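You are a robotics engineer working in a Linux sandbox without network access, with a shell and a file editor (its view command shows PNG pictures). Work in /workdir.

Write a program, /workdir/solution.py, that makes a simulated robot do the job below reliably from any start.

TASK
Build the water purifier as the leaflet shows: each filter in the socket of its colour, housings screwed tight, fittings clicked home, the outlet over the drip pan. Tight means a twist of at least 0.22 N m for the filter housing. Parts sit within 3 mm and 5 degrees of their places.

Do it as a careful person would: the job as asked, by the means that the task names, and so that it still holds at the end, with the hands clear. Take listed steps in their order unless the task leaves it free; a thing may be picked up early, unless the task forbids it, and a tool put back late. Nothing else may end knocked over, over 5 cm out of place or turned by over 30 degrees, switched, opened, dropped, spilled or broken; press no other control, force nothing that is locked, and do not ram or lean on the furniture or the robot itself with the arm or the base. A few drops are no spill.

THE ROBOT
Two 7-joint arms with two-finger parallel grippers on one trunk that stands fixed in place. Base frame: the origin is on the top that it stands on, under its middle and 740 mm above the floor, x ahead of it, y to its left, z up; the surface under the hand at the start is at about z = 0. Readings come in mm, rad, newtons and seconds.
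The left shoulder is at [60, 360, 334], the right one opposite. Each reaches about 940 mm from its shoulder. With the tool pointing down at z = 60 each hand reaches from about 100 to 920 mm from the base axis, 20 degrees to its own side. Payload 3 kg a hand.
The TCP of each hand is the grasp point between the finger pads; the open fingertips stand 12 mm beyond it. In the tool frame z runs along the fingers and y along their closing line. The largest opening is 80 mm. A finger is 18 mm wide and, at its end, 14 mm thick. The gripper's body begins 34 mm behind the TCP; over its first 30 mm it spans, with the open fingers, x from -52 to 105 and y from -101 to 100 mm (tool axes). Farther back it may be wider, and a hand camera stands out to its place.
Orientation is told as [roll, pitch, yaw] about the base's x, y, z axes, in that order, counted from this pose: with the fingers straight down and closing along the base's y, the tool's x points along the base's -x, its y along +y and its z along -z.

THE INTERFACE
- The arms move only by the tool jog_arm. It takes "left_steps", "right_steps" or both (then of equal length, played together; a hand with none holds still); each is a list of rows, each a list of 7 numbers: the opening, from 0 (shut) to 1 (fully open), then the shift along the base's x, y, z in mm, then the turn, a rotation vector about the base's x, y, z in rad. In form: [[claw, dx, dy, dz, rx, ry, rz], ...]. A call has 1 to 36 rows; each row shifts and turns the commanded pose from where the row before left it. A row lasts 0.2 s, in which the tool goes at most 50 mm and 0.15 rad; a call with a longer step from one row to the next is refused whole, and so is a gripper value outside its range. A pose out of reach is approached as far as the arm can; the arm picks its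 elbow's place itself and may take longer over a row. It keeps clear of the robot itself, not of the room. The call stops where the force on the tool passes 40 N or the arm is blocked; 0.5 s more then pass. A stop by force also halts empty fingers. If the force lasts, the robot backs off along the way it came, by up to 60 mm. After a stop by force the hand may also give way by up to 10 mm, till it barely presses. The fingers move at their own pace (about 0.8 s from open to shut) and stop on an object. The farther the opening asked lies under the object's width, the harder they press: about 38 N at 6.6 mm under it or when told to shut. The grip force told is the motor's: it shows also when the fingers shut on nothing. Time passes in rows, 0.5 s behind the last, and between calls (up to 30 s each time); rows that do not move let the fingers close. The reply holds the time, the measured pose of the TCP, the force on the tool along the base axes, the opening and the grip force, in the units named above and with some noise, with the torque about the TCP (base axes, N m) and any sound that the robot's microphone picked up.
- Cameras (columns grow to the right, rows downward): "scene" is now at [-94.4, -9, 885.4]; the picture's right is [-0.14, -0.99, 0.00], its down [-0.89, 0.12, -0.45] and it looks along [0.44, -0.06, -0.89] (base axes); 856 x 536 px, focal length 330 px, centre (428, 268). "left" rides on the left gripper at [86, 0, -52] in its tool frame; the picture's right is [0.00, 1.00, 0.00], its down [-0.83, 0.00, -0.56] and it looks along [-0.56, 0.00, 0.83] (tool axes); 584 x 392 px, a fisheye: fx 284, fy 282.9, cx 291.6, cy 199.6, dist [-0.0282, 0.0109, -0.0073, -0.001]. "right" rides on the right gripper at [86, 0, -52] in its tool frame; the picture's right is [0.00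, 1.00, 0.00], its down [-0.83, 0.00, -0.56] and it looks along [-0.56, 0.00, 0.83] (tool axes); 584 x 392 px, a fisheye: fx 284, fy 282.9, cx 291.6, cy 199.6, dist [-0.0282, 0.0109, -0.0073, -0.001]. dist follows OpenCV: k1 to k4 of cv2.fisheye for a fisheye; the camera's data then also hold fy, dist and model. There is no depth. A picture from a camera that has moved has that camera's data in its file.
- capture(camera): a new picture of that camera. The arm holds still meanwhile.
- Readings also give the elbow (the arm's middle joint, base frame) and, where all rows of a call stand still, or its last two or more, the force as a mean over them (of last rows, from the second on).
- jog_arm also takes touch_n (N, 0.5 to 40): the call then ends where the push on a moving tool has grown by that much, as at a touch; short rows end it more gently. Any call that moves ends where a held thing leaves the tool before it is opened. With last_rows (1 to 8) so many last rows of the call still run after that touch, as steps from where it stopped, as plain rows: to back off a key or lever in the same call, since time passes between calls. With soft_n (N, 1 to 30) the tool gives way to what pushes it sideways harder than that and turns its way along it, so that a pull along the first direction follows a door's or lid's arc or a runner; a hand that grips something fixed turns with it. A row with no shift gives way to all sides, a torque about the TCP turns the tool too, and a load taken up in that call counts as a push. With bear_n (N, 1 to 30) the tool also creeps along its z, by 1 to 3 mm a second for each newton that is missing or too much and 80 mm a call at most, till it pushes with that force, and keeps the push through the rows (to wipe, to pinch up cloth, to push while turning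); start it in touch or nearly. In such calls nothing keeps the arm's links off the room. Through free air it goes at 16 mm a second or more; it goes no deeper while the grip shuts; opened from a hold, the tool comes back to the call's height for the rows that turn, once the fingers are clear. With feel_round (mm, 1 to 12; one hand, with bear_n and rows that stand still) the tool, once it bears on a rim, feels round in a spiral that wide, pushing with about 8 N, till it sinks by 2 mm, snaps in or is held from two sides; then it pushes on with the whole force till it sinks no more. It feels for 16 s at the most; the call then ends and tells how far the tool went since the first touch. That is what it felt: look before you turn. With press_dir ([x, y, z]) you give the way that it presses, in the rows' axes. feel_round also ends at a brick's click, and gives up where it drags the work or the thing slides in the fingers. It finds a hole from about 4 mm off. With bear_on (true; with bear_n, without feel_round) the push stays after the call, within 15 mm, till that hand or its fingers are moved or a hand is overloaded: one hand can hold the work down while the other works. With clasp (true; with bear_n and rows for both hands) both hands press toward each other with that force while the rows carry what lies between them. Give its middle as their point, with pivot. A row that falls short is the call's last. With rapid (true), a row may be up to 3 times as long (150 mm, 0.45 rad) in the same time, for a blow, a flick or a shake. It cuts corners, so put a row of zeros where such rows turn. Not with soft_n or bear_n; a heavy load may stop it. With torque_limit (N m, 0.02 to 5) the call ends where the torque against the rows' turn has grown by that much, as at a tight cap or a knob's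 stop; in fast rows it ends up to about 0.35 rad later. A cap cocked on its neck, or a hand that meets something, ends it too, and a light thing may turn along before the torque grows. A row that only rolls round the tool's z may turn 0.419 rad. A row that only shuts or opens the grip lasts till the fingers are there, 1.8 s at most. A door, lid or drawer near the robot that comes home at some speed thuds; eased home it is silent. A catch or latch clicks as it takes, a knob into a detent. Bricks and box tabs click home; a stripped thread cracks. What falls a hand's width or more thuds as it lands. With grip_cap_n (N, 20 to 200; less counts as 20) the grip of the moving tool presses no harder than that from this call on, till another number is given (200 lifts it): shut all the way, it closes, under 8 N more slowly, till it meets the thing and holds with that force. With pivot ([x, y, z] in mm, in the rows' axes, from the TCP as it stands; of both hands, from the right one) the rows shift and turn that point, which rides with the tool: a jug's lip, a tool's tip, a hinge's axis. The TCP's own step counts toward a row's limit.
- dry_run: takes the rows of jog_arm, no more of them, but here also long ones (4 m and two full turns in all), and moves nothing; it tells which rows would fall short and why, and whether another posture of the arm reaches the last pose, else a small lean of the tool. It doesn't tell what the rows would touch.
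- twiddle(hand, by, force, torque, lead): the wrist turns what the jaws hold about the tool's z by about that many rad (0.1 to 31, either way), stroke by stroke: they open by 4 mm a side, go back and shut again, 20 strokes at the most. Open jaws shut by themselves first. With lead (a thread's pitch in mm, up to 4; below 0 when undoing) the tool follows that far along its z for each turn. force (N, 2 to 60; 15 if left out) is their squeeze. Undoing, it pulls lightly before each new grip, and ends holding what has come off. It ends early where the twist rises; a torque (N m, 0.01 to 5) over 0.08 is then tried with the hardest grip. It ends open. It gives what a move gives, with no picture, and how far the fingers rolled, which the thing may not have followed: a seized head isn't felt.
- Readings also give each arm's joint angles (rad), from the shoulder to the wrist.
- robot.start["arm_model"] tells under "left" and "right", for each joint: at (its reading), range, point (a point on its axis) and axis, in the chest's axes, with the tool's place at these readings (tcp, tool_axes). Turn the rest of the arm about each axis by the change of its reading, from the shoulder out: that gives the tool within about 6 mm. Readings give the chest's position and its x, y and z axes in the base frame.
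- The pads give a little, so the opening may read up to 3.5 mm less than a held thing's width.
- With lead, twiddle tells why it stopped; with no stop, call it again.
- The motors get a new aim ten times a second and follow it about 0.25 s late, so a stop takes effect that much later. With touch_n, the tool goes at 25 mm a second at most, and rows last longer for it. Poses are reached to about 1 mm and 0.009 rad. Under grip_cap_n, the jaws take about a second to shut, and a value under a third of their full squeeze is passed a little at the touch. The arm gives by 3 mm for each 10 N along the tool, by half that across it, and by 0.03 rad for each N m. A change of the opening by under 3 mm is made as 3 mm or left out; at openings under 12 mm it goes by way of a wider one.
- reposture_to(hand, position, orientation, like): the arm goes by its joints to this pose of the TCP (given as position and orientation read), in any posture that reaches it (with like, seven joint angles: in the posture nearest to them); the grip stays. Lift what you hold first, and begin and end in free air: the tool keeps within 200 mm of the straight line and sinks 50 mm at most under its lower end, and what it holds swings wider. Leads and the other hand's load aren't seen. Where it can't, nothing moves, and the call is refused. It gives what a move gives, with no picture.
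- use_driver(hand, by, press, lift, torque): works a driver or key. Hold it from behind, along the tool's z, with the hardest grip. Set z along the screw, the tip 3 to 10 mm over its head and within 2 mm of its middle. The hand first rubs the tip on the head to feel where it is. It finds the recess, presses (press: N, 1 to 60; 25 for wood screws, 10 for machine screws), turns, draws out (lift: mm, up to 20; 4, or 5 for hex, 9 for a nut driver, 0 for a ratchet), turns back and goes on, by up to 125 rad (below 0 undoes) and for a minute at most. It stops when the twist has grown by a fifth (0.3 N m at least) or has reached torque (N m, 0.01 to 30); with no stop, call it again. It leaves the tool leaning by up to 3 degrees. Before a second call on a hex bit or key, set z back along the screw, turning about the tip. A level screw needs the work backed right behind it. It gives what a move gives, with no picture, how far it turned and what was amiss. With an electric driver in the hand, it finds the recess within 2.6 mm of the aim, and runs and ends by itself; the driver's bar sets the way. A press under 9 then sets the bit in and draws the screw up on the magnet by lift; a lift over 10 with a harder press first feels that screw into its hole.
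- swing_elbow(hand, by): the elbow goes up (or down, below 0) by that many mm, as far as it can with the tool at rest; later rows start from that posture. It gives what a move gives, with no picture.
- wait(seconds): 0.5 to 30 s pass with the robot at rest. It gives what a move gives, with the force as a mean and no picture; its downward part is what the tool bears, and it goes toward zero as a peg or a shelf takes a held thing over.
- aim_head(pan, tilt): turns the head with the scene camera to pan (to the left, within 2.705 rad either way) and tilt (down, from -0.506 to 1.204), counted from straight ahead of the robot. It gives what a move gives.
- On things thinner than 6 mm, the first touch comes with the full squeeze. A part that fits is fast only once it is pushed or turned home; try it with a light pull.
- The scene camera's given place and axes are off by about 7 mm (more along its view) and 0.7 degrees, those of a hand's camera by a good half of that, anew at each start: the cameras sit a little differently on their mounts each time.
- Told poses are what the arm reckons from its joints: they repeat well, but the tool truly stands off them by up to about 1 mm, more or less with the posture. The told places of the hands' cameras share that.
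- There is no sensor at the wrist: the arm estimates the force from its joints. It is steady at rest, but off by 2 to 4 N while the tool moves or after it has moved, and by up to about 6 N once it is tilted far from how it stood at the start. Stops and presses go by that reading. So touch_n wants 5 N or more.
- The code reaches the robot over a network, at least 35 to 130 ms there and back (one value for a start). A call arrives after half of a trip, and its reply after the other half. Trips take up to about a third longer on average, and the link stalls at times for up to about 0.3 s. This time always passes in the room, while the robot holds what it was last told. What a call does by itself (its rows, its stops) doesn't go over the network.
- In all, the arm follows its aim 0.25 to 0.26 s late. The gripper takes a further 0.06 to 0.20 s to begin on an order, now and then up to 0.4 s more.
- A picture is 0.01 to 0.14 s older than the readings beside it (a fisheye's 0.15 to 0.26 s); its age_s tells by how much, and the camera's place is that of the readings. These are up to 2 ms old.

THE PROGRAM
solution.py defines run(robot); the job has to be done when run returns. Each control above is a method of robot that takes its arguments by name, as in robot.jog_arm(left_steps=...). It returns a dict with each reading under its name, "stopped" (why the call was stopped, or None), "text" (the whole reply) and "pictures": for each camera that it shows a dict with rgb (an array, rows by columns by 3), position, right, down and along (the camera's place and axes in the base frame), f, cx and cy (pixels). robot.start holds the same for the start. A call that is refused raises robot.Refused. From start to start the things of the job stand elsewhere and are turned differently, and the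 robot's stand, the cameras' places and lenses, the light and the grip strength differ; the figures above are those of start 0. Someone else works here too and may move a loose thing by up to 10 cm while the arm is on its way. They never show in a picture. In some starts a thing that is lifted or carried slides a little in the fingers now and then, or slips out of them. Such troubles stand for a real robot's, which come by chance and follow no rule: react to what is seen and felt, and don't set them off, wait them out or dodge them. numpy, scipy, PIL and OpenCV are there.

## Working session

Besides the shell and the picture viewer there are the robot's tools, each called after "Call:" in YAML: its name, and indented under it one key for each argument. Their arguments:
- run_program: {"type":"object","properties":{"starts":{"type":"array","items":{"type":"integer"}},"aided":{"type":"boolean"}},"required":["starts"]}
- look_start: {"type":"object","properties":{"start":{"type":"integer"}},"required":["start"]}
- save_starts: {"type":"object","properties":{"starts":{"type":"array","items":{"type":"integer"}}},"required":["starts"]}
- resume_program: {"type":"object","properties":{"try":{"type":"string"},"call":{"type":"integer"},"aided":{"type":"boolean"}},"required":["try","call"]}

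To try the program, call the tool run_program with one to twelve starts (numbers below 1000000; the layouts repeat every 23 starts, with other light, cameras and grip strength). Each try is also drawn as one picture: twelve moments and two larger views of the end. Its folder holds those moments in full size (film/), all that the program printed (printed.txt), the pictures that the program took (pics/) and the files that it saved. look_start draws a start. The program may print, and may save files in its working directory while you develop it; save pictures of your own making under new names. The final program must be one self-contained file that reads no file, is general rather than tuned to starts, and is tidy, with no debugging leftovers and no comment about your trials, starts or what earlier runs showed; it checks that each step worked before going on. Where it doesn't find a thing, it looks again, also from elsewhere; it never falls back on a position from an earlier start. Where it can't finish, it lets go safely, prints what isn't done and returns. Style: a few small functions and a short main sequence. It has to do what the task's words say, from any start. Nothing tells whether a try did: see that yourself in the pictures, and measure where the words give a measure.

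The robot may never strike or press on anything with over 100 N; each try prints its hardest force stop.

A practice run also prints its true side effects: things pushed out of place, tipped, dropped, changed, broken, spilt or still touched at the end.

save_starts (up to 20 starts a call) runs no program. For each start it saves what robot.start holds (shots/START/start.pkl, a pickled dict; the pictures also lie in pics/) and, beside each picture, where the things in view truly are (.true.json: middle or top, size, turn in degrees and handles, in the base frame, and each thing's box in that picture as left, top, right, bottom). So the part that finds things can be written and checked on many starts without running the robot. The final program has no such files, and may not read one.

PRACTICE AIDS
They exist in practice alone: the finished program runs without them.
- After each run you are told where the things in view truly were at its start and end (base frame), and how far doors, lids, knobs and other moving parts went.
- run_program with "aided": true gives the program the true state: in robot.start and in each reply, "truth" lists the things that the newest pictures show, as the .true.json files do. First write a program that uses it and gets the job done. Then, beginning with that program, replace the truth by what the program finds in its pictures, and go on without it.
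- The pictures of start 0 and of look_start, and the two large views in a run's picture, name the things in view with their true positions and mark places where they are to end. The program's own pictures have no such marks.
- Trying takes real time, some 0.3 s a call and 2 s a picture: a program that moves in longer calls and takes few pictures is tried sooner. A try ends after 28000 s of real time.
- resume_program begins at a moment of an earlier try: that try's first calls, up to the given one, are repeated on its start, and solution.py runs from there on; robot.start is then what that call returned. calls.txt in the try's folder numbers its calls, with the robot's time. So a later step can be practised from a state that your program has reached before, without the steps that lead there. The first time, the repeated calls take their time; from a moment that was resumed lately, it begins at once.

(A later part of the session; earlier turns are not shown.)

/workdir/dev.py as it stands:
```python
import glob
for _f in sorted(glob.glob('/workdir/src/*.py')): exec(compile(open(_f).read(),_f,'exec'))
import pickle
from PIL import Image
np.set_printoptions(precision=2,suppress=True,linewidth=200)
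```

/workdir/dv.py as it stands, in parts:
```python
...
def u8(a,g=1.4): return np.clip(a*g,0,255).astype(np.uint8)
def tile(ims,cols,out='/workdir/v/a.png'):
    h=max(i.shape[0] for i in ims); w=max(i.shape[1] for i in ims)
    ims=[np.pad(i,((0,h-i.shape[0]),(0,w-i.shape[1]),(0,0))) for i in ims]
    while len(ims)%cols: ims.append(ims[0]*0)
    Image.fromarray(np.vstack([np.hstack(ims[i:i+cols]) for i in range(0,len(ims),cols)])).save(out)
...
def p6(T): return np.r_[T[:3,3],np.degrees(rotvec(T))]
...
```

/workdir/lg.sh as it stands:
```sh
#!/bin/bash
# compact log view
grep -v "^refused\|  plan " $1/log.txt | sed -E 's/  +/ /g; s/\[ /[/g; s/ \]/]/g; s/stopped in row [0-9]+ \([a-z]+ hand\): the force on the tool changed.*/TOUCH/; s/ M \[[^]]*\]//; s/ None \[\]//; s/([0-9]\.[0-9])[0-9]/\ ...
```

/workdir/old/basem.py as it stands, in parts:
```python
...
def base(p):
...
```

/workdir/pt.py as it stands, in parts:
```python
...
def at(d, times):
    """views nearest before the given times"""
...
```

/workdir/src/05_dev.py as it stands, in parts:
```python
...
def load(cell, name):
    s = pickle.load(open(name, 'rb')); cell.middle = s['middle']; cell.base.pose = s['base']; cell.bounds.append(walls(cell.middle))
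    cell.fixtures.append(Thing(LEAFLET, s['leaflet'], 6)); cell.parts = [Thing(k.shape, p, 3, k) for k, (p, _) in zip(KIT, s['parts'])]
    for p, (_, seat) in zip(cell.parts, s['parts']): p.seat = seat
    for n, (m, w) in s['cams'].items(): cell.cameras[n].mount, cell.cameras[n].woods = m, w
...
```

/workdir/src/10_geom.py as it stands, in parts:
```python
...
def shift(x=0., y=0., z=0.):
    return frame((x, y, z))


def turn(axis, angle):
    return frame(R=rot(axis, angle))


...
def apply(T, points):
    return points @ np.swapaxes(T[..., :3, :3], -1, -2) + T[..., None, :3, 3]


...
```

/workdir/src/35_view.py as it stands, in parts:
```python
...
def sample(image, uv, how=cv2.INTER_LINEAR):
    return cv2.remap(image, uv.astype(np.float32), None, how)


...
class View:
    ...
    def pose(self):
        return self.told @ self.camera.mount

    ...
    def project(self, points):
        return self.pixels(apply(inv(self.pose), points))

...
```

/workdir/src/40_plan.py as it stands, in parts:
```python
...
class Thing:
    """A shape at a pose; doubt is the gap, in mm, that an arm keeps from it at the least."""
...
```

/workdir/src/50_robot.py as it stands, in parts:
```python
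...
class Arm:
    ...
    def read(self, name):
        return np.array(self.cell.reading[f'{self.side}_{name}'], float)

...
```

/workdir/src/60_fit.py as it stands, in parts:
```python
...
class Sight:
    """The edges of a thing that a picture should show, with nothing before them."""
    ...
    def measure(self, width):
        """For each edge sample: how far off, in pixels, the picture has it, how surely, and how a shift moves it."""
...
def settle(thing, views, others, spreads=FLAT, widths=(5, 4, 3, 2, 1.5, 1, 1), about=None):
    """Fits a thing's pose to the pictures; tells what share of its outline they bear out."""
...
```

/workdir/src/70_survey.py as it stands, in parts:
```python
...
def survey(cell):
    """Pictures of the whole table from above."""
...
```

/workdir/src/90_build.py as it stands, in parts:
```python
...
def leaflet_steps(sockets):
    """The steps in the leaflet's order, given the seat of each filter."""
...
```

```bash
cd /workdir; ./lg.sh runs/023_start2 170 | cut -c1-170 | sed -n '1,12p;42,56p;96,112p;165,260p'
```

```text
base [322.9 -71.8 -0.1 -0.0 -0.0 -90.8] [array([-1.3 , -1.0, 5.0, 0.2, -0.2, -0.0]), array([-2.6, -2.1, 0.1, -0.1, -0.0, -0.0])]
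leaflet [0.8 0.7 0.3 0.8 0.3 0.3]
STEP gasket 1 t80
 take gasket left t80 grasp 10 w 4.8 lean 15 hover 90 open 19.8
 sight gasket support [0.9] [-0.1 0.3 0.0] err [-0. 0. 0.1]
 gap 4.2 17.8 [-0.3 -0.6 -0.3 -0.0 0.2 0.2]
 held support 0.8 [-0.4 -0.3 -0.9 0.0 -2.4 1.2] fit err [0.8 -0.2 0.5] pick err [0.4 0.5 -0.4]
 base whole 0.7 [0.2 -0.2 0.1] -0.1 close 0.7 [-0.1 0.0 0.6] true [0.1 0.9] -0.1
 touch t132 [0.2 0.5 0.0 0.3 -0.0 -0.2] F [0. -0.2 1.] gap 4.2 TOUCH
 confirm 0.7 [-0.3 -0.2 -0.1 0.9 -0.3 -0.0] clear 0.5
 truth gasket [-0.6 -0.9 4.1] yaw 9.0 tilt 0 [40.0, 48.0]
STEP gasket 2 t135
 gap 34.5 29.3 [0.2 -0.5 -0.0 0.2 0.2 -0.0]
 held support 0.7 [1.6 -0.5 -0.8 0.0 -0.6 1.3] fit err [-0.5 -1. 0.9] pick err [-0.2 0.2 -0.5]
 base whole 0.8 [-0.5 -0. -0.0] 0.2 close 0.8 [-0.3 0.1 0.2] true [0.1 0.9] -0.1
 touch t252 [0.5 0.1 0.1 0.0 -0.1 0.1] F [-0.4 0.3 1.8] gap 34.5 TOUCH
 bear t254 [0.5 0.1 0.1 0.0 0.0 0.0] F [-1.8 -2. 9.4] gap 34.5
 confirm 0.7 [0.7 -0.4 4.6 0.7 0.5 0.1] clear 0.8
 truth sediment filter [0.4 -0.9 48.1] yaw 120.0 tilt 0 [40.0, 136.0]
 truth gasket [-0.6 -0.9 4.1] yaw 9.0 tilt 0 [40.0, 48.0]
STEP carbon filter t258
 take carbon filter right t258 grasp 1 w 34 lean 20 hover 90 open 49
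 sight carbon filter support [0.8] [0.5 -0.4 0.0] err [0.8 -1.6 0.1]
 gap 34.2 29.2 [-0.0 0. 0.3 -0.1 0. -0.3]
 held support 0.7 [-0.5 0.2 0.6 -0.0 0.2 0.1] fit err [-0.2 -0.4 -0.1] pick err [0.4 -0.3 0.3]
 base whole 0.5 [0.7 -0.9 -0.0] -0.2 close 0.7 [0.8 -0.9 -0.2] true [0.1 0.9] -0.1
 touch t288 [0.2 -0.4 0.6 -0.0 0.1 -0.1] F [-2.2 -0.1 1.9] gap 34.2 TOUCH
 truth sediment filter [-0.5 -0.9 40.1] yaw 120.0 tilt 0 [40.0, 136.0]
 truth gasket [-1.6 -0.9 -3.8] yaw 9.0 tilt 0 [40.0, 48.0]
 truth filter housing [-0.5 -0.9 50.1] yaw -173.0 tilt 0 [48.0, 149.0]
STEP housing 2 t483
 take housing right t483 grasp 4 w 57 lean 50 hover 90 open 72
 sight housing support [0.6 0.3] [-0.6 3.1 0.0] err [0.4 0.1 -1.1]
 gap 57.0 28.4 [0.5 -0.0 0.3 0.0 -0.3 0.2]
 held support 0.5 [5.4 0.2 -4.4 -0.0 -2.9 1.7] fit err [5.2 -1.4 1.1] pick err [0.3 -0.3 1.1]
 base whole 0.5 [-0.1 -0.1 0.] 0.0 close 0.7 [-0.3 -0.1 0.1] true [-0.9 0.9] -0.1
 touch t512 [0.1 -0.2 0.9 0.0 -0.0 0.1] F [-0.7 -0.8 1.7] gap 57.0 TOUCH
 bear t513 [0.1 -0.1 0.9 0.0 -0.0 0.1] F [-2. 0.9 7.1] gap 57.0
 screw right [1.3 1.2 1.5 0.4 0.3 0.2 0.2 0.3 0.3 0.5 0.2 0.2 0.2 0.2 0.3 0.5 0.7 0.4 0.4 0.5 0.6 0.8 1.4 1.5] [0.5 0.0 0.2 2.5 -0.0 0.5 -0.7]
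 rolled 10.01 t564 [-0.7 0.4 -6.4] [0.5 0.0 0.3 2.5 -0.0 0.5 -0.1]
 * twiddle t600 the twist at the wrist rose to the torque asked for []
 rolled 15.89999999999998 t600 [-0.3 -0.0 -10.0] [0.3 0.1 0.4 2.5 -0.1 0.5 -1.4]
 confirm 0.6 [1.4 1.2 0.9 0.8 -0.5 0.0] clear 1.0
 truth carbon filter [-0.5 -0.5 40.1] yaw 126.0 tilt 0 [40.0, 136.0]
 take jumper left t928 grasp 11 w 57 lean 32 hover 90 open 72
 sight jumper support [0.8 0.4] [-1.1 0.7 0.1] 
 gap 57.6 28.9 [-0.2 -0.4 0.7 0.3 0.2 0.0]
 held support 0.6 [1.9 -0.1 0.4 -0.0 -0.2 -0.5] fit pick 
 base whole 0.6 [-0.8 0.6 -0.0] -0.0 close 0.6 [-0.6 0.0 0.1] true [-0.9 -0.1] -0.1
 touch t965 [-0.0 0.9 1.6 0. 0.3 -0.] F [0.9 -0.8 -0.3] gap 57.6 TOUCH
 bear t966 [-0.1 0.8 1.0 0.4 0.4 0.0] F [0.7 -1.7 9.3] gap 57.6
 push t968 [-0.5 0.5 0.7 0.6 0.2 -0.1] F [2.1 3.4 24.3] gap 57.6
 * jog_arm t970 stopped in row 5 (left hand): the force on the tool passed its limit at 54 N (the readings are from after the stop); the commanded pose is now the mea []
 push t970 [-0.5 1.4 -0.4 1.6 0.1 -0.2] F [1. 1.1 10.6] gap 57.9 stopped in row 5 (left hand): the force on the tool passed its limit at 54 N (the readings are from after
 * jog_arm t975 stopped in row 5 (left hand): it sank and bears again, or is held from two sides; the commanded pose is now the measured one ['heard: snap']
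 push t975 [-0.2 1.3 -0.7 1.9 -0.0 -1.2] F [9. -5. 8.8] gap 57.9 stopped in row 5 (left hand): it sank and bears again, or is held from two sides; the commanded pose is n
 confirm 0.7 [-1.2 -0.4 1.5 0.8 1.6 -0.6] clear 1.0
STEP jumper 3 t979
 take jumper left t979 grasp 19 w 30 lean 45 hover 90 open 45
 sight jumper support [0.9 0.4] [0.2 0.7 0.0] 
 gap 29.7 29.7 [0.2 0.3 0.2 0.3 0.0 -0.2]
 held support 0.9 [0.5 -0.4 -0.7 0.0 -1.3 1.8] fit pick 
 down t1010 [0. -0.0 0.5 -0.1 0.0 -0.] F [1.5 -0.2 2.6] gap 29.4 TOUCH
 sight jumper support [0.9 0.4] [0.9 -0.0 0.0] 
 take jumper right t1014 grasp 5 w 57 lean 47 hover 90 open 72
 sight jumper support [0.9 0.4] [0.5 -0.6 -0.0] 
 gap 56.1 28.6 [0.2 0.0 -0.1 0.0 -0.0 -0.0]
 held support 0.6 [-0.6 -0. 1.4 -0.0 -2.6 1.5] fit pick 
 base whole 0.2 [-0.3 0.4 0.0] -0.1 close 0.4 [-1.4 0.3 1.1] true [-0.9 -0.1] -0.1
 touch t1046 [-0.0 0.1 9.5 0.3 0.1 0.1] F [-0.7 -1.5 -2.1] gap 56.1 TOUCH
 bear t1048 [-0.2 0.3 1.0 0.3 0.1 0.1] F [-0.9 -2.2 12.4] gap 56.1 None ['stops so far: 1, the hardest at 54 N']
 * jog_arm t1050 ['heard: snap']
 push t1050 [-0.1 -0.1 0.2 0.3 0.0 0.0] F [-1.3 -2.9 18.3] gap 56.1 None ['heard: snap', 'stops so far: 1, the hardest at 54 N']
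 confirm 0.6 [-0.1 -2.3 0.3 -1.7 -0.1 -0.4] clear 1.0
STEP gauge t1054
 take gauge left t1054 grasp 2 w 40 lean 15 hover 90 open 55
 sight gauge support [0.8] [0.0 0.2 -0.0] err [-0.1 0.3 -0.1]
 gap 38.7 28.9 [-0.4 -0. 0.5 0.0 0.0 -0.0]
 held support 0.4 [0.8 0.1 -0.2 0.0 1.8 0.2] fit err [-1.4 0.5 1.1] pick err [-0.5 -0.2 0.6]
 base whole 0.8 [0.0 0.4 0.0] -0.1 close 0.5 [-0.3 -0.1 0.0] true [-0.9 -0.1] -0.1
 touch t1084 [-0.3 0.1 1.7 0.1 -0.3 -0.1] F [-1.1 -0.3 0.4] gap 38.7 TOUCH
 bear t1085 [-0.1 -0.0 1.5 0.1 -0.3 -0.1] F [-2.4 1.5 9.9] gap 38.7 None ['stops so far: 1, the hardest at 54 N']
 * jog_arm t1087 ['heard: snap']
 push t1087 [-0.8 -0.1 0.3 0.1 -0.3 -0.1] F [-6.7 5.7 20.9] gap 38.7 None ['heard: snap', 'stops so far: 1, the hardest at 54 N']
 confirm 0.6 [1.0 1.1 -3.7 -3.0 1.1 -0.0] clear 1.0
 truth pressure gauge [0.0 -1.0 13.2] yaw -131.0 tilt 0 [40.0, 66.0]
STEP knob t1091
 take knob right t1091 grasp 2 w 32 lean 15 hover 90 open 47
 sight knob support [0.9] [0.0 -0.6 -0.0] 
 gap 30.9 28.9 [-0.2 0.4 0.5 0.0 -0.3 0.3]
 held support 0.8 [-2.3 0.3 1.6 -0.0 -1.2 -0.9] fit pick 
 base whole 0.8 [-0.0 -0.6 0.0] -0.0 close 0.5 [-0.4 0.0 -0.0] true [-0.9 -0.1] -0.1
 touch t1113 [-0.0 0.1 1.6 -0.0 0.0 -0.0] F [-0.8 -0.6 -1.1] gap 30.9 TOUCH
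 bear t1115 [0.2 0.0 1.4 -0.0 0.0 -0.0] F [-2.6 -3.2 8.7] gap 30.9 None ['stops so far: 1, the hardest at 54 N']
 * jog_arm t1116 ['heard: snap']
 push t1116 [-0.1 -0.4 -0.2 0.0 -0.0 0.0] F [-5.8 -7.6 22.6] gap 30.9 None ['heard: snap', 'stops so far: 1, the hardest at 54 N']
 confirm 0.9 [-0.4 0.4 -1.6 0.5 0.6 -0.1] clear 1.0
STEP drip pan t1121
 take drip pan left t1121 grasp 0 w 71 lean 0 hover 90 open 80
 sight drip pan support [0.8] [-0.7 1.3 -0.1] err [-1.4 0.5 -0.2]
 gap 70.2 28.8 [-0.1 -0.4 0.0 0.1 -0.1 0.0]
 held support 0.4 [0.3 -0.0 -1.7 0.0 2.1 -0.0] fit err [0.1 0.3 1.] pick err [0.8 0.4 -0.7]
 base whole 0.7 [2.5 0.9 0.] -0.0 close 0.5 [0.3 0.6 0.2] true [-0.9 -0.1] -0.1
 touch t1149 [0.8 -0.0 5.5 -0.0 -0.1 -0.0] F [1.1 -0.8 0.3] gap 70.2 TOUCH
 bear t1150 [1.4 0.1 5.0 0.3 -0.9 -0.1] F [-0.1 0.7 9.] gap 70.2 None ['stops so far: 1, the hardest at 54 N']
 * jog_arm t1153 stopped in row 5 (left hand): it sank and bears again, or is held from two sides; the commanded pose is now the measured one []
 feel t1153 [-0.5 -0.1 -0.1 1.1 1.1 0.8] F [1.1 -1.5 0.3] gap 70.2 stopped in row 5 (left hand): it sank and bears again, or is held from two sides; the commanded pose is
 confirm 0.4 [-0.0 -0.2 -0.4 -0.3 -0.0 0.5] clear 0.8
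 truth drip pan [0.1 -1.0 9.0] yaw 90.0 tilt 0 [40.0, 58.0]
STEP drip grid t1157
 take drip grid left t1157 grasp 2 w 62 lean 15 hover 90 open 77
 sight drip grid support [0.8] [-0.6 0.3 0.0] err [-0.6 0.2 0.]
 gap 60.9 28.8 [0.2 0.4 -0.3 0. -0.2 -0.]
 held support 0.8 [-0.6 0.5 -0.0 -0.0 -1. 0.0] fit err [0.7 -0.3 -0.2] pick err [-0.2 -0.9 -0.1]
 base whole 0.7 [0.5 0.8 0.] -0.1 close 0.5 [-0.2 0.7 0.0] true [-0.9 -0.1] -0.1
 touch t1180 [0.0 0.4 10.8 0.1 0.1 0.0] F [0.4 -0.5 2.1] gap 60.9 TOUCH
 bear t1181 [1.0 1.1 10.6 0.5 0.1 0.0] F [-0.5 0.9 9.8] gap 60.9 None ['stops so far: 1, the hardest at 54 N']
 * jog_arm t1186 stopped in row 5 (left hand): it sank and bears again, or is held from two sides; the commanded pose is now the measured one []
 feel t1186 [2.2 -2.4 -2.9 -1.2 0.0 0.0] F [1.8 -0.5 1.5] gap 60.9 stopped in row 5 (left hand): it sank and bears again, or is held from two sides; the commanded pose is
 confirm 0.8 [1.2 -0.4 -0.2 1.9 -0.2 0.0] clear 0.9
 truth drip pan [0.1 -1.0 5.0] yaw 89.0 tilt 0 [40.0, 58.0]
 truth drip grid [1.1 -2.0 10.0] yaw 89.0 tilt 0 [44.0, 64.0]
STEP outlet t1189
 take outlet left t1189 grasp 13 w 9 lean 42 hover 90 open 24
 sight outlet support [0.9 0.1] [-0.2 0.7 -0.0] 
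 gap 8.7 29.2 [0.3 -0.0 0.1 0.2 -0.0 -0.2]
 held support 0.5 [-2.5 -0.0 0.8 -0. 1.6 -1.1] fit pick 
 down t1217 [-0.0 0.1 -0.7 -0.0 0. 0.1] F [1.6 0.5 1.8] gap 8.7 TOUCH
 sight outlet support [0.5] [-0.8 0.5 0.] 
 take outlet left t1221 grasp 26 w 9 lean 0 hover 90 open 24
 sight outlet support [0.7] [2.6 -1.9 0.0] 
 gap 9.0 28.9 [-0.0 0.2 0.5 -0.1 0. 0.2]
 held support 0.3 [2.2 0.1 1.4 -0.1 -2.1 -0.6] fit pick 
 base whole 0.7 [-1.2 -0.4 -0.0] -0.1 close 0.5 [-0.8 -0.4 0.0] true [-0.9 -0.1] -0.1
 touch t1243 [0.1 0.1 2.1 -0.1 0.1 0.4] F [0.8 -2.6 1.] gap 9.0 TOUCH
 bear t1244 [0.4 0.0 1.5 0.1 0.3 0.2] F [-0.3 -2.8 9.3] gap 9.0 None ['stops so far: 1, the hardest at 54 N']
 * jog_arm t1246 ['heard: snap']
 push t1246 [2.7 -0.2 0.1 0.1 -0.2 0.1] F [-4.5 -2.2 20.2] gap 9.0 None ['heard: snap', 'stops so far: 1, the hardest at 54 N']
 confirm 0.7 [4.1 -0.4 -1.7 -0.2 -1.6 -1.3] clear 1.0
```

View /workdir/runs/023_start2/film.png

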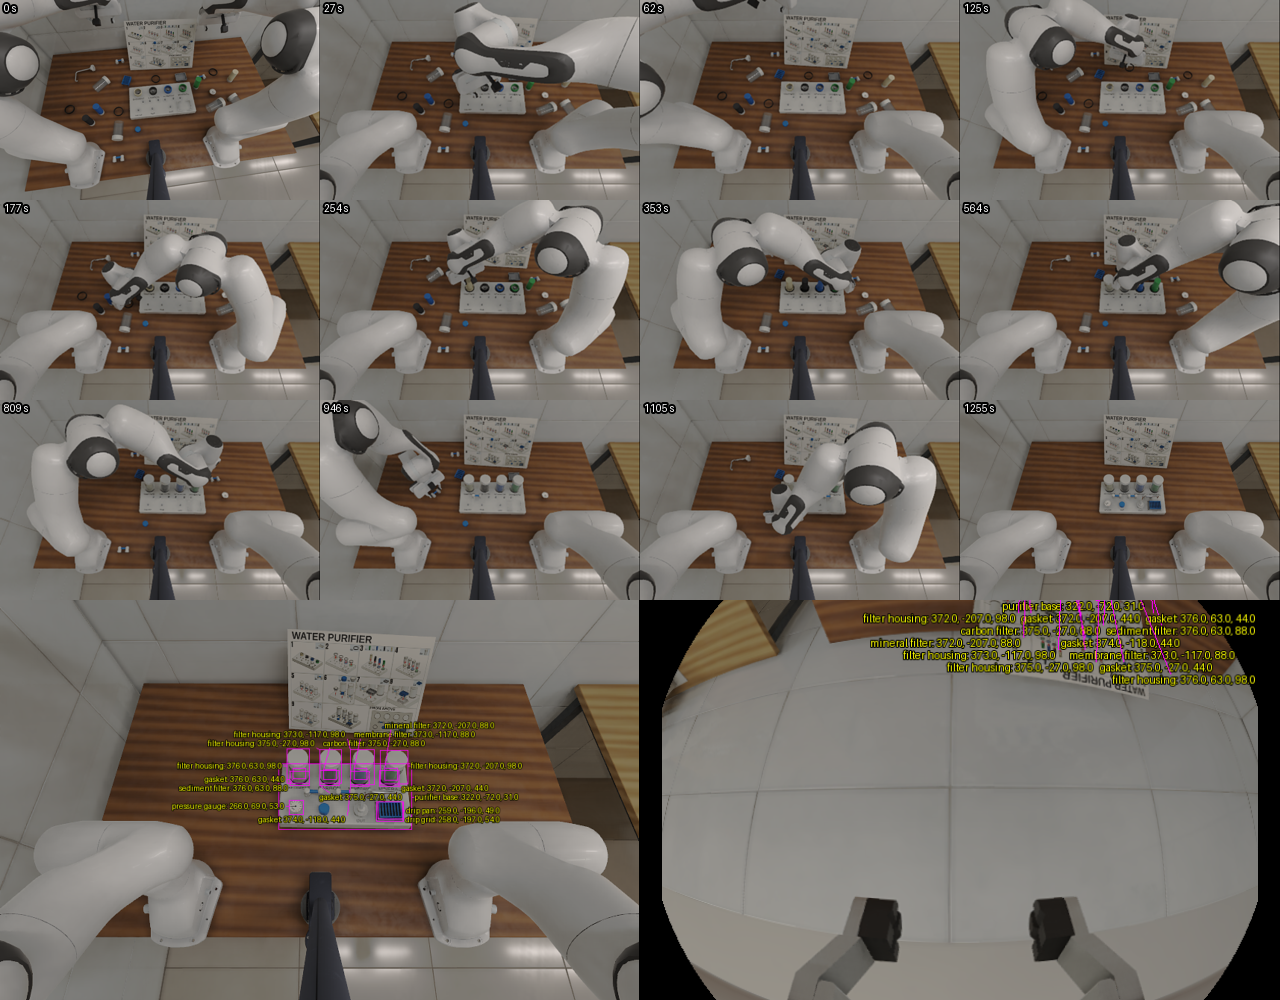

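```bash
cd /workdir; ls *.png v/*.png 2>/dev/null | head -30; ls shots | head -30; python - <<'E'
import json,glob
f=sorted(glob.glob('shots/*/pics/*scene.true.json'))
print(len(f))
for x in f[:30]:
    t=json.load(open(x))
    t=t if isinstance(t,list) else t.get('things',t)
    print(x.split('/')[1], sorted(set(a['name'] for a in t)))
    break
E
```

```text
v/a.png
v/b.png
v/c.png
v/m0.png
v/m1.png
v/m2.png
v/m3.png
0
1
10
11
12
13
14
15
16
17
18
19
2
20
21
22
23
24
25
3
4
5
6
7
8
9
26
0 ['carbon filter', 'drip grid', 'drip pan', 'filter housing', 'gasket', 'membrane filter', 'mineral filter', 'pressure gauge', 'purifier base', 'sediment filter']
```

```bash
cd /workdir; cat dv.py | head -40; cat > t33.py <<'E'
from pt import *
# rectify the leaflet from the closest views
best=[]
for d in ('runs/023_start2','runs/023_start0','runs/023_start5'):
    s=pickle.load(open(d+'/survey.pkl','rb')); L=s['leaflet']@turn(0,-.52)
    T=np.array(json.load(open(d+'/times.json'))) if os.path.exists(d+'/times.json') else None
    V,_=at(d,T[:140])
    for v in V:
        if v.name=='scene': continue
        c=apply(L,np.array([[0,0,150.]]))[0]; P=apply(L,np.array([[x,0,z] for x in np.linspace(-190,190,7) for z in np.linspace(20,280,5)]))
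        p=apply(inv(v.pose),P)
        sh=sample(v.open,v.project(P)[None],cv2.INTER_NEAREST).mean()*(p[:,2]>0).mean()
        best.append((norm(v.pose[:3,3]-c)/(sh**2+.01),v,L))
    best.sort(key=lambda r:r[0]); best=best[:4]
ims=[]
for _,v,L in best[:2]:
    x,z=np.meshgrid(np.arange(-210,210,.4),np.arange(301,4,-.4))
    ims.append(u8(sample(v.rgb,v.project(apply(L,np.stack([x,0*x,z],-1))),cv2.INTER_CUBIC),1.2))
    print(_)
tile(ims[:1],1)
E
python t33.py
```

```text
from dev import *
import dev,os
def views(d,sel=None,cams=None):
    cams=cams or {n:Camera() for n in('left','right','scene')}; V=[]
    for f in sorted(glob.glob(d+'/p[0-9]*.pkl'))[sel or slice(None)]:
        r=pickle.load(open(f,'rb')); v=View(r['reply']['pictures'][r['name']],cams[r['name']],r['balls']); v.r=r; v.name=r['name']; v.truth=r['reply'].get('truth'); V.append(v)
    return V
def u8(a,g=1.4): return np.clip(a*g,0,255).astype(np.uint8)
def tile(ims,cols,out='/workdir/v/a.png'):
    h=max(i.shape[0] for i in ims); w=max(i.shape[1] for i in ims)
    ims=[np.pad(i,((0,h-i.shape[0]),(0,w-i.shape[1]),(0,0))) for i in ims]
    while len(ims)%cols: ims.append(ims[0]*0)
    Image.fromarray(np.vstack([np.hstack(ims[i:i+cols]) for i in range(0,len(ims),cols)])).save(out)
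def truths(V):
    out=[]
    for v in V:
        for t in v.truth or []:
            if not any(t['name']==o['name'] and norm(np.subtract(t['centre'],o['centre']))<5 for o in out): out.append(t)
    return out
def overlay(view,things,size=(400,300),others=(),pad=14,whole=False):
    S=[Sight(view,t,[o for o in others if o is not t]) for t in things]
    uv=np.vstack([view.project(apply(s.thing.pose,s.edges[:,:3])) for s in S])
    if not len(uv): return np.zeros((size[1],size[0],3),np.uint8)
    lo=np.maximum(uv.min(0)-pad,0).astype(int); hi=(uv.max(0)+pad).astype(int)
    if whole: lo=np.zeros(2,int); hi=np.array(view.open.shape[::-1])
    im=u8(view.rgb[lo[1]:hi[1],lo[0]:hi[0]]); s=min(size[0]/im.shape[1],size[1]/im.shape[0])
    im=cv2.resize(im,None,fx=s,fy=s,interpolation=cv2.INTER_CUBIC)
    for p in (uv-lo+.5)*s-.5: cv2.circle(im,(int(p[0]*16),int(p[1]*16)),9,(255,0,255),-1,cv2.LINE_AA,4)
    return im[::-1,::-1].copy()
def mid(d): return np.array([float(x) for x in [l for l in open(d+'/printed.txt') if l.startswith('table')][0].split('[')[1].split(']')[0].split()])
def p6(T): return np.r_[T[:3,3],np.degrees(rotvec(T))]
import json
def rundir(s): return [d for r in('013','017','018','019') for d in glob.glob(f'/workdir/runs/{r}_start{s}')][0]
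def shot_truth(s):
    out=[]
    for f in glob.glob(f'/workdir/shots/{s}/pics/*.true.json'):
        d=json.load(open(f))
        for t in (d if isinstance(d,list) else d['things']):
            if not any(norm(np.subtract(t['centre'],o['centre']))<5 for o in out): out.append(t)
    return out
345.7236933719397
510.61027557563244
```

View /workdir/v/a.png

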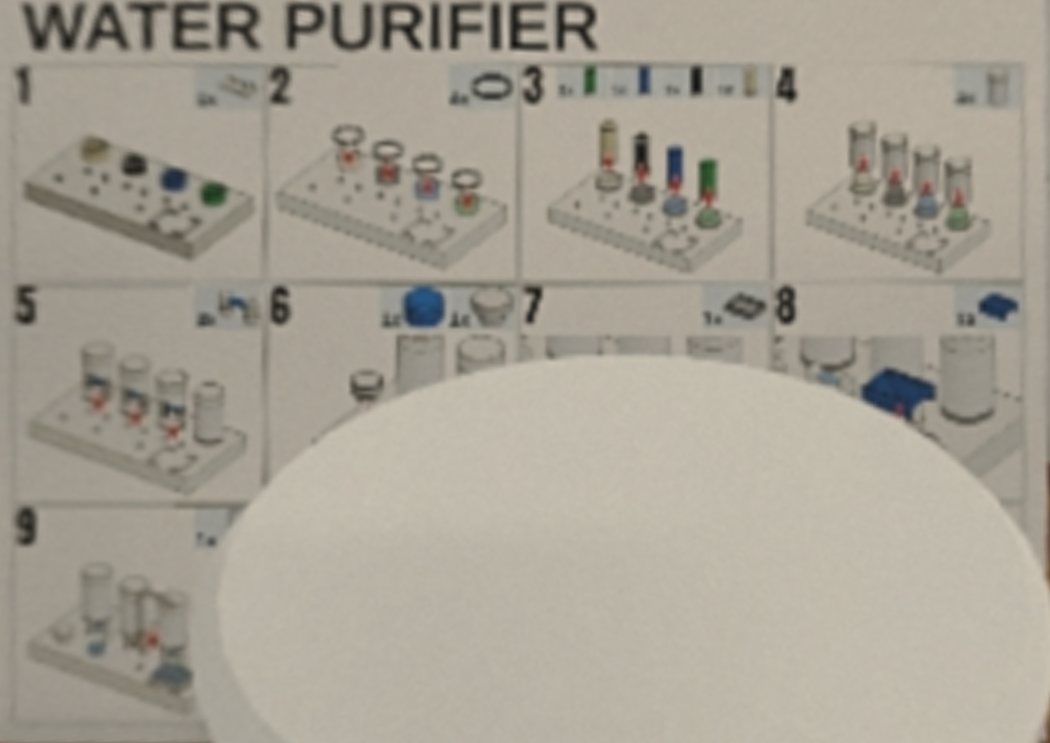

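```bash
cd /workdir; for s in 2 0 5; do echo S$s; grep -h "rolled\|twiddle" runs/023_start$s/log.txt | awk '/rolled/{printf "%.1f ", $2} /twiddle/{printf "[%s %s] ", $5,$9}'; echo; grep -h "STEP\|confirm" runs/023_start$s/log.txt | awk '/STEP/{n=$2} /confirm/{printf "%s:%s/%s ", substr(n,1,4), $2, $NF}'; echo; grep -h '!!' runs/023_start$s/log.txt | cut -c1-90 | tr '\n' ';'; echo; done; grep -h "another posture" runs/02*/log.txt | head; grep -c refused runs/023_start*/log.txt; head -c 900 runs/023_start2/calls.txt
```

```text
S2
10.0 [twist rose] 15.7 10.0 [twist rose] 15.8 10.0 [twist rose] 15.8 10.0 [twist rose] 15.6 
gask:0.79/0.51 gask:0.93/0.50 gask:0.77/0.51 gask:0.63/0.54 sedi:0.78/0.80 carb:0.85/0.59 memb:0.73/0.80 mine:0.79/0.63 hous:0.71/1.00 hous:0.63/1.00 hous:0.66/1.00 hous:0.75/1.00 jump:0.64/1.00 jump:0.72/1.00 jump:0.65/1.00 gaug:0.60/1.00 knob:0.92/1.00 drip:0.46/0.88 drip:0.89/0.95 outl:0.73/1.00 

S0
10.0 [twist rose] 15.6 10.0 [twist rose] 15.8 10.0 [twist rose] 15.7 10.0 [twist rose] 15.7 
gask:0.77/0.52 gask:0.89/0.51 gask:0.64/0.54 gask:0.65/0.47 sedi:0.83/0.66 carb:0.78/0.64 memb:0.74/0.80 mine:0.74/0.80 hous:0.73/1.00 hous:0.56/1.00 hous:0.64/1.00 hous:0.71/1.00 jump:0.58/1.00 jump:0.49/1.00 jump:0.47/1.00 gaug:0.77/1.00 knob:0.91/1.00 drip:0.46/0.88 drip:0.86/0.94 outl:0.69/1.00 
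!! the housing does not go into its seat t794;!! the housing does not go into its seat t882;!! the housing is not where it was t907;!! the fingers did not close on the jumper t1084;!! the right arm was hindered: it took another posture t1460;
S5
10.0 [twist rose] 15.8 10.0 [twist rose] 15.7 10.0 [twist rose] 15.7 10.0 [twist rose] 15.7 
gask:0.76/0.51 gask:0.91/0.51 gask:0.71/0.52 gask:0.69/0.45 sedi:0.68/0.79 carb:0.75/0.79 memb:0.86/0.56 mine:0.84/0.64 hous:0.75/1.00 hous:0.58/1.00 hous:0.62/1.00 hous:0.63/1.00 jump:0.37/1.00 jump:0.40/1.00 jump:0.68/1.00 gaug:0.64/1.00 knob:0.88/1.00 drip:0.34/0.88 drip:0.77/0.94 outl:0.57/1.00 
!! the housing does not go into its seat t832;!! the housing does not go into its seat t919;!! the housing does not go into its seat t1011;!! the jumper does not go into its seat t1378;!! the jumper does not go into its seat t1465;!! the jumper does not go into its seat t1552;!! the jumper does not go into its seat t1637;!! the jumper does not click t1780;!! the jumper is not where it was t1813;!! the jumper does not click t1878;!! the jumper is not where it was t1901;!! the drip pan slipped out of the fingers t2031;
!! the right arm was hindered: it took another posture t1460
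!! the right arm was hindered: it took another posture
!! the right arm was hindered: it took another posture
!! the right arm was hindered: it took another posture
!! the left arm was hindered: it took another posture
runs/023_start0/log.txt:21
runs/023_start2/log.txt:13
runs/023_start5/log.txt:25
1 1.6 s jog_arm
2 2.7 s jog_arm
3 4.2 s reposture_to
4 5.5 s reposture_to
5 7.0 s reposture_to
6 8.5 s reposture_to
7 9.6 s aim_head
8 10.7 s wait
9 10.7 s capture
10 12.7 s reposture_to
11 13.7 s wait
12 13.7 s capture
13 15.3 s reposture_to
14 16.3 s wait
15 16.4 s capture
16 18.6 s reposture_to
17 19.6 s wait
18 19.6 s capture
19 21.8 s reposture_to
20 22.8 s wait
21 22.9 s capture
22 25.7 s reposture_to
23 26.8 s wait
24 26.8 s capture
25 29.2 s reposture_to
26 30.2 s wait
27 30.3 s capture
28 33.6 s reposture_to
29 35.5 s reposture_to
30 36.5 s wait
31 36.6 s capture
32 38.1 s reposture_to
33 39.1 s wait
34 39.1 s capture
35 41.1 s reposture_to
36 42.1 s wait
37 42.2 s capture
38 43.7 s reposture_to
39 44.8 s wait
40 44.8 s capture
41 50.8 s reposture_to
42 51.9 s wait
43 51.9 s capture
44 53.8 s reposture_to
45 54.8 s wait
46 54.9 s capture
47 56.4 s reposture_to
48 57.5 s wait
49 
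```

```bash
cd /workdir; grep -l "another posture" runs/02*/log.txt; for f in $(grep -l "another posture" runs/02*/log.txt); do grep -B3 "another posture" $f | cut -c1-200 | tail -8; done; cat t30.py; cat t23.py | head -40; cat fake.py | head -50
```

```text
runs/023_start0/log.txt
runs/024_start2/log.txt
runs/024_start5/log.txt
STEP drip grid t1450
  plan drip grid direct 0.9 best 0.9
  take drip grid left t1450 grasp 2 w 62 lean 15 hover 90 open 77
!! the right arm was hindered: it took another posture t1460
R top23 right cap 200 f 29.0 gap 56.1 56.1 ref [-1.1  0.3 -0.7 -0.3  1.2  1.9] 0.7 chg [-0.1 -0.  -0.2 -1.3 -0.5 -1.2] 0.8
  sight jumper support [0.85] [0.53 0.52 0.03] 
!! the right arm was hindered: it took another posture
--
R top23 right cap 200 f 29.1 gap 56.1 56.1 ref [-0.3  2.2  0.  -0.3  0.2  0.8] 0.8 chg [ 0.  -0.7 -0.6 -1.7 -0.4 -0.5] 0.9
    * jog_arm t483 stopped in row 11 (right hand): the force on the tool passed its limit at 40 N (the readings are from after the stop); the commanded pose is now the m []
  sight jumper support [0.82] [ 1.23 -0.97  0.  ] 
!! the right arm was hindered: it took another posture
refused 0 it found no way there; nothing moved [ 0.   -0.04 -0.81  2.54 -2.44 -0.06 -0.46] [-0.36  0.26 -0.81  2.55 -2.71 -0.45  0.4 ]
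R top15 left cap 200 f 38.1 gap 58.0 58.0 ref [-0.   1.2 -1.7 -1.8  0.1 -0.4] 0.6 chg [ 0.2 -0.6  0.1 -1.2 -0.2 -0.8] 0.8
  sight jumper support [0.83] [ 0.14  0.32 -0.02] 
!! the left arm was hindered: it took another posture
from pt import *
import re
def hovers(d):
    """(step name, view, load, base, seated things, goal) for each insertion in a 023 run"""
    S={s.name:s for s in leaflet_steps(SEATS)}; out=[]; done=[]; step=None
    sv=pickle.load(open(d+'/survey.pkl','rb')); base=sv['base']
    for l in open(d+'/log.txt'):
        if l.startswith('STEP'): step=S[l[5:l.rindex(' t')]]
        if m:=re.search(r'take .* grasp (\d+)',l): g=int(m[1])
        if m:=re.search(r'touch t(\d+)',l): out.append((step,int(m[1]),g,list(done)))
        if 'confirm' in l: done.append(step)
    V,_=at(d,[t-1 for _,t,_,_ in out])
    for (step,t,g,done),v in zip(out,V):
        load=Thing(step.kind.shape,v.tool@inv(step.kind.grasps[g]),3,step.kind)
        tb=[x for x in v.truth if 'base' in x['name']]
        yield step,v,load,base,done,(tb[0] if tb else None)
def close_fit(v,base,others,near,widths,spreads):
    close=Thing([s for s in BASE[1:] if norm((base@s.at)[:3,3]-near)<125],base,0)
    sup=settle(close,[v],others,spreads,widths,frame(near)); return close.pose,sup
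if __name__=='__main__':
  import sys
  rng=np.random.default_rng(0)
  for s in sys.argv[1:]:
    for step,v,load,base,done,tb in hovers('runs/023_start'+s):
        near=(base@step.seat)[:3,3]; row=[]
        for widths,spreads in (((4,3,2,1.5,1),(1.5,1.5,.5,.001,.001,.003)),((12,9,6,4,3,2,1.5,1),(3,3,.3,.001,.001,.005))):
            R=[]
            for dx,dy in ((0,0),(3,0),(-3,0),(0,3),(0,-3)):
                b=shift(dx,dy)@base; others=[Thing(x.kind.shape,b@x.seat,2,x.kind) for x in done]+[load]
                P,sup=close_fit(v,b,others,near,widths,spreads); R.append(np.r_[(P@step.seat)[:2,3]-near[:2],sup])
            R=np.array(R); best=R[R[:,2].argmax()]
            row.append('%s n=%d worst %.2f'%(best.round(2),(norm(R[:,:2]-best[:2],axis=1)<.5).sum(),R[norm(R[:,:2]-best[:2],axis=1)>=.5,2].max(initial=0)))
        print(s,step.name[:9].ljust(9),' | '.join(row))
from dv import *
import sys,time,dev
from fake import Fake
dev.log=lambda *a,**k:None
def desc(kind,j): G=kind.grasps[j]; return '%d:%.0f/%.0f'%(kind.widths[j],np.degrees(np.arctan2(np.cross(G[:3,1],[0,0,1])@G[:3,2]*-1,-G[2,2])),G[2,3])
if __name__=='__main__':
  for st in map(int,sys.argv[1:]):
    cell=Cell(Fake(st)); load(cell,rundir(st)+'/state.pkl'); parts=cell.parts
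    ghosts=[Thing(HOUSING.shape,cell.base.pose@s@shift(z=8),2) for s in SEATS]
    for i,p in enumerate(parts[:-1]):
        later=[o for o in parts[i:] if o.kind is not p.kind or o is p]
        cell.parts=later+(ghosts if i>=8 else [])
        h=pickups(cell,p); c=h.costs
        if c.min()<4 and h.openings.min()<80: continue
        out=[]
        for tag,ps in (('ghost',cell.parts),('now',parts),('bare',[p])):
            cell.parts=ps; h=pickups(cell,p); c=h.costs.min(0); k=np.argsort(c)[:3]
            out.append('%s%s %d:'%(tag,'*' if h.openings.min()==80 else '',np.isfinite(c).sum())+','.join(desc(p.kind,j)+'(%.0f)'%c[j] for j in k if np.isfinite(c[j])))
        print(st,p.kind.name,p.middle[:2].round(),' | '.join(out),flush=True)
# kinematic stand-in for the robot: catches coding errors before a real try
from dev import *
class Fake:
    class Refused(Exception): pass
    def __init__(s,n):
        s.start=pickle.load(open(f'/workdir/shots/{n}/start.pkl','rb')); s.r=dict(s.start); s.r['stopped']=None
    def set(s,h,q):
        T=link_frames(h,np.array(q))[1]; s.r=dict(s.r); s.r['time']+=1+np.abs(np.array(s.r[h+'_joint angles'])-q).max()/.6
        s.r[h+'_joint angles']=list(q); s.r[h+'_position']=list(T[:3,3]); s.r[h+'_orientation']=list(Rotation.from_matrix((T@DOWN)[:3,:3]).as_euler('xyz')); return s.r
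    def reposture_to(s,hand,position,orientation,like): return s.set(hand,like)
    def jog_arm(s,**k):
        for h in MIRROR:
            for row in k.get(h+'_steps',[]):
                q=np.array(s.r[h+'_joint angles']); T=link_frames(h,q)[1]; T=frame(T[:3,3]+row[1:4],nudge([0,0,0,*row[4:]])[:3,:3]@T[:3,:3])
                s.set(h,follow(h,q,T)[0]); s.r[h+'_finger_gap']=row[0]*80
        return s.r
    def aim_head(s,**k): return s.r
    def wait(s,**k): return s.r
    def capture(s,camera): return s.start
```

```bash
cd /workdir; cat > t34.py <<'E'
from pt import *
import re,sys,t30
def confirms(d):
    S={s.name:s for s in leaflet_steps(SEATS)}; out=[]; done=[]; L=open(d+'/log.txt').read().split('\n')
    ts=[(l[5:l.rindex(' t')],int(l[l.rindex(' t')+2:])) for l in L if l.startswith('STEP')]
    names=list(S); first={}
    for n,t in ts: first.setdefault(n,t)
    T=[first[n] for n in names[1:]]+[1e9]
    V,_=at(d,T)
    for k,v in enumerate(V): yield [S[n] for n in names[:k+1]],[S[n] for n in names[k+1:]],v
SP=(1.5,1.5,1,.02,.02,.02); W=(4,3,2,1.5,1,1)
for s in sys.argv[1:]:
    d='runs/023_start'+s; base=pickle.load(open(d+'/survey.pkl','rb'))['base']; rows=[]
    for done,todo,v in confirms(d):
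        B=Thing(BASE,base,1.5); P=[Thing(x.kind.shape,base@x.seat,2,x.kind) for x in done]
        g=Thing(BASE,base,0); sb=settle(g,[v],P,(6,6,.15,.001,.001,.03),WIDE); seen=Sight(v,g,P); seen.measure(1)
        ch=p6(inv(base)@g.pose); tb=[x for x in v.truth if 'base' in x['name']]
        er=(g.pose[:2,3]-tb[0]['centre'][:2]).round(1) if tb else ''
        w=Thing(BASE,shift(25,20)@base,0); sw=settle(w,[v],[],(6,6,.15,.001,.001,.03),WIDE)
        if sb>.5: base=g.pose; B=Thing(BASE,base,1.5); P=[Thing(x.kind.shape,base@x.seat,2,x.kind) for x in done]
        sp=settle(P[-1],[v],[B]+P[:-1],SP,W); neg=[]
        for x in todo:
            n=Thing(x.kind.shape,base@x.seat,2,x.kind)
            if (x.kind is done[-1].kind or x is todo[0] or x.kind in(PAN,GAUGE,KNOB,OUTLET) and len(done)>13) and Sight(v,n,[B]+P).clear>.4: neg.append('%s %.2f'%(x.name[-5:],settle(n,[v],[B]+P,SP,W)))
        print(s,done[-1].name[:9].ljust(9),'base %.2f n%d'%(sb,seen.seen),ch[[0,1,5]].round(1),er,'wrong %.2f'%sw,'part %.2f'%sp,neg)
E
python t34.py 5 0 | tr -d "'" | sed -E 's/  +/ /g'
```

```text
5 gasket 1 base 0.86 n42 [0. 0.5 0.1] [ 0.4 -0.6] wrong 0.15 part 0.78 [ket 2 0.19, ket 3 0.15, ket 4 0.10]
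5 gasket 2 base 0.88 n61 [ 0.2 -0.1 -0. ] [ 0.3 -0.7] wrong 0.14 part 0.91 [ket 3 0.16, ket 4 0.16]
5 gasket 3 base 0.87 n44 [-1.3 -0.3 -0.1] [-0. 0.6] wrong 0.04 part 0.75 [ket 4 0.12]
5 gasket 4 base 0.89 n66 [ 0.9 -0.2 -0.1] [-0.2 -0.3] wrong 0.13 part 0.66 []
5 sediment base 0.87 n39 [0.2 0.2 0.2] [-0.1 -0.5] wrong 0.10 part 0.67 [ilter 0.20]
5 carbon fi base 0.88 n59 [ 0.6 0.1 -0.2] [ 0.1 -1.2] wrong 0.14 part 0.62 [ilter 0.20]
5 membrane base 0.65 n38 [-1.6 -0.3 -0.3] [-0.2 0.4] wrong 0.09 part 0.86 [ilter 0.06]
5 mineral f base 0.76 n22 [1.2 0.4 0.4] [ 0.1 -0.8] wrong 0.13 part 0.81 []
5 housing 1 base 0.84 n36 [0.2 0.4 0.1] [ 0.6 -1. ] wrong 0.12 part 0.76 [ing 2 0.12, ing 3 0.17, ing 4 0.16]
5 housing 2 base 0.84 n56 [-0.8 -1.5 -0.4] [-1. -0.2] wrong 0.05 part 0.58 [ing 3 0.16, ing 4 0.16]
5 housing 3 base 0.85 n40 [-0.2 0.6 -0.1] [0.6 1. ] wrong 0.05 part 0.63 [ing 4 0.07]
5 housing 4 base 0.86 n53 [ 1.7 -1.3 -0.3] [-0.7 0.3] wrong 0.06 part 0.63 []
5 jumper 1 base 0.68 n20 [-0.5 -0.1 0.2] [-0.8 0.8] wrong 0.05 part 0.38 []
5 jumper 2 base 0.75 n19 [ 0.1 0.1 -0. ] [-0.7 0.7] wrong 0.04 part 0.42 [knob 0.06]
5 jumper 3 base 0.45 n20 [ 1.1 2.5 -0.7] [ 2.8 -1.4] wrong 0.22 part 0.67 [p pan 0.25]
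5 gauge base 0.82 n32 [ 0.6 -0.6 -0.4] [-0.4 -0.9] wrong 0.13 part 0.59 [knob 0.01, p pan 0.18]
5 knob base 0.84 n34 [-0. 0.1 0.1] [-0.3 -0.9] wrong 0.08 part 0.88 [p pan 0.14]
5 drip pan base 0.79 n37 [-0.7 1.5 0. ] [ 1.1 -0.2] wrong 0.12 part 0.49 [ grid 0.06, utlet 0.14]
5 drip grid base 0.80 n38 [ 0.1 -0. -0. ] [ 1.1 -0.3] wrong 0.14 part 0.84 [utlet 0.16]
5 outlet base 0.82 n31 [-0.1 -1.3 -0. ] [-0.2 -0.2] wrong 0.07 part 0.56 []
0 gasket 1 base 0.85 n35 [-0. -0.4 0.1] [-0.3 -0.3] wrong 0.03 part 0.78 [ket 2 0.35]
0 gasket 2 base 0.87 n58 [ 0.4 0.4 -0.1] [ 0. -0.7] wrong 0.13 part 0.89 [ket 3 0.16, ket 4 0.12]
0 gasket 3 base 0.89 n58 [-0.6 0.1 -0. ] [ 0.2 -0.1] wrong 0.12 part 0.65 [ket 4 0.15]
0 gasket 4 base 0.88 n64 [-0.6 -0.5 -0.1] [-0.3 0.4] wrong 0.07 part 0.60 []
0 sediment base 0.83 n46 [ 0.3 0.4 -0. ] [0. 0.2] wrong 0.14 part 0.70 [ilter 0.23]
0 carbon fi base 0.85 n36 [ 0.3 -1. -0.1] [-0.9 -0.2] wrong 0.05 part 0.75 [ilter 0.14]
0 membrane base 0.86 n54 [-0.4 0.4 0.1] [-0.5 0.2] wrong 0.05 part 0.63 [ilter 0.15]
0 mineral f base 0.85 n48 [-0.3 -0.1 0. ] [-0.6 0.5] wrong 0.05 part 0.66 []
0 housing 1 base 0.82 n33 [ 0.9 -0.7 0. ] [-0.3 -1.4] wrong 0.12 part 0.72 [ing 2 0.12]
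0 housing 2 base 0.81 n48 [0. 1.5 0.1] [ 1.2 -0.4] wrong 0.13 part 0.59 [ing 3 0.27]
0 housing 3 base 0.83 n45 [0.1 0.1 0. ] [ 1.3 -0.5] wrong 0.10 part 0.63 [ing 4 0.22]
0 housing 4 base 0.83 n36 [ 0.7 -1.1 -0.5] [ 1.2 -1.2] wrong 0.14 part 0.70 []
0 jumper 1 base 0.54 n8 [ 0.5 -1.8 0.4] [-0.7 -1.7] wrong 0.06 part 0.58 [per 3 0.05]
0 jumper 2 base 0.68 n17 [-0.8 0.7 -0.1] [ 0. -0.9] wrong 0.11 part 0.49 [knob 0.09]
0 jumper 3 base 0.71 n27 [ 0.3 0. -0.2] [ 0.1 -1.2] wrong 0.12 part 0.49 [p pan 0.37]
0 gauge base 0.81 n35 [-2.2 1.8 0.6] [1.9 1. ] wrong 0.19 part 0.68 [knob 0.05]
0 knob base 0.88 n48 [ 2.1 -1.2 -0.3] [ 0.7 -1. ] wrong 0.14 part 0.91 [p pan 0.51]
0 drip pan base 0.79 n37 [-0.5 0.3 0. ] [ 1. -0.6] wrong 0.11 part 0.44 [ grid 0.05, utlet 0.18]
0 drip grid base 0.83 n38 [-0. 1. -0.] [ 2. -0.5] wrong 0.18 part 0.86 [utlet 0.27]
0 outlet base 0.78 n25 [ 0.8 -1.4 -0.1] [ 0.6 -1.3] wrong 0.13 part 0.64 []
```

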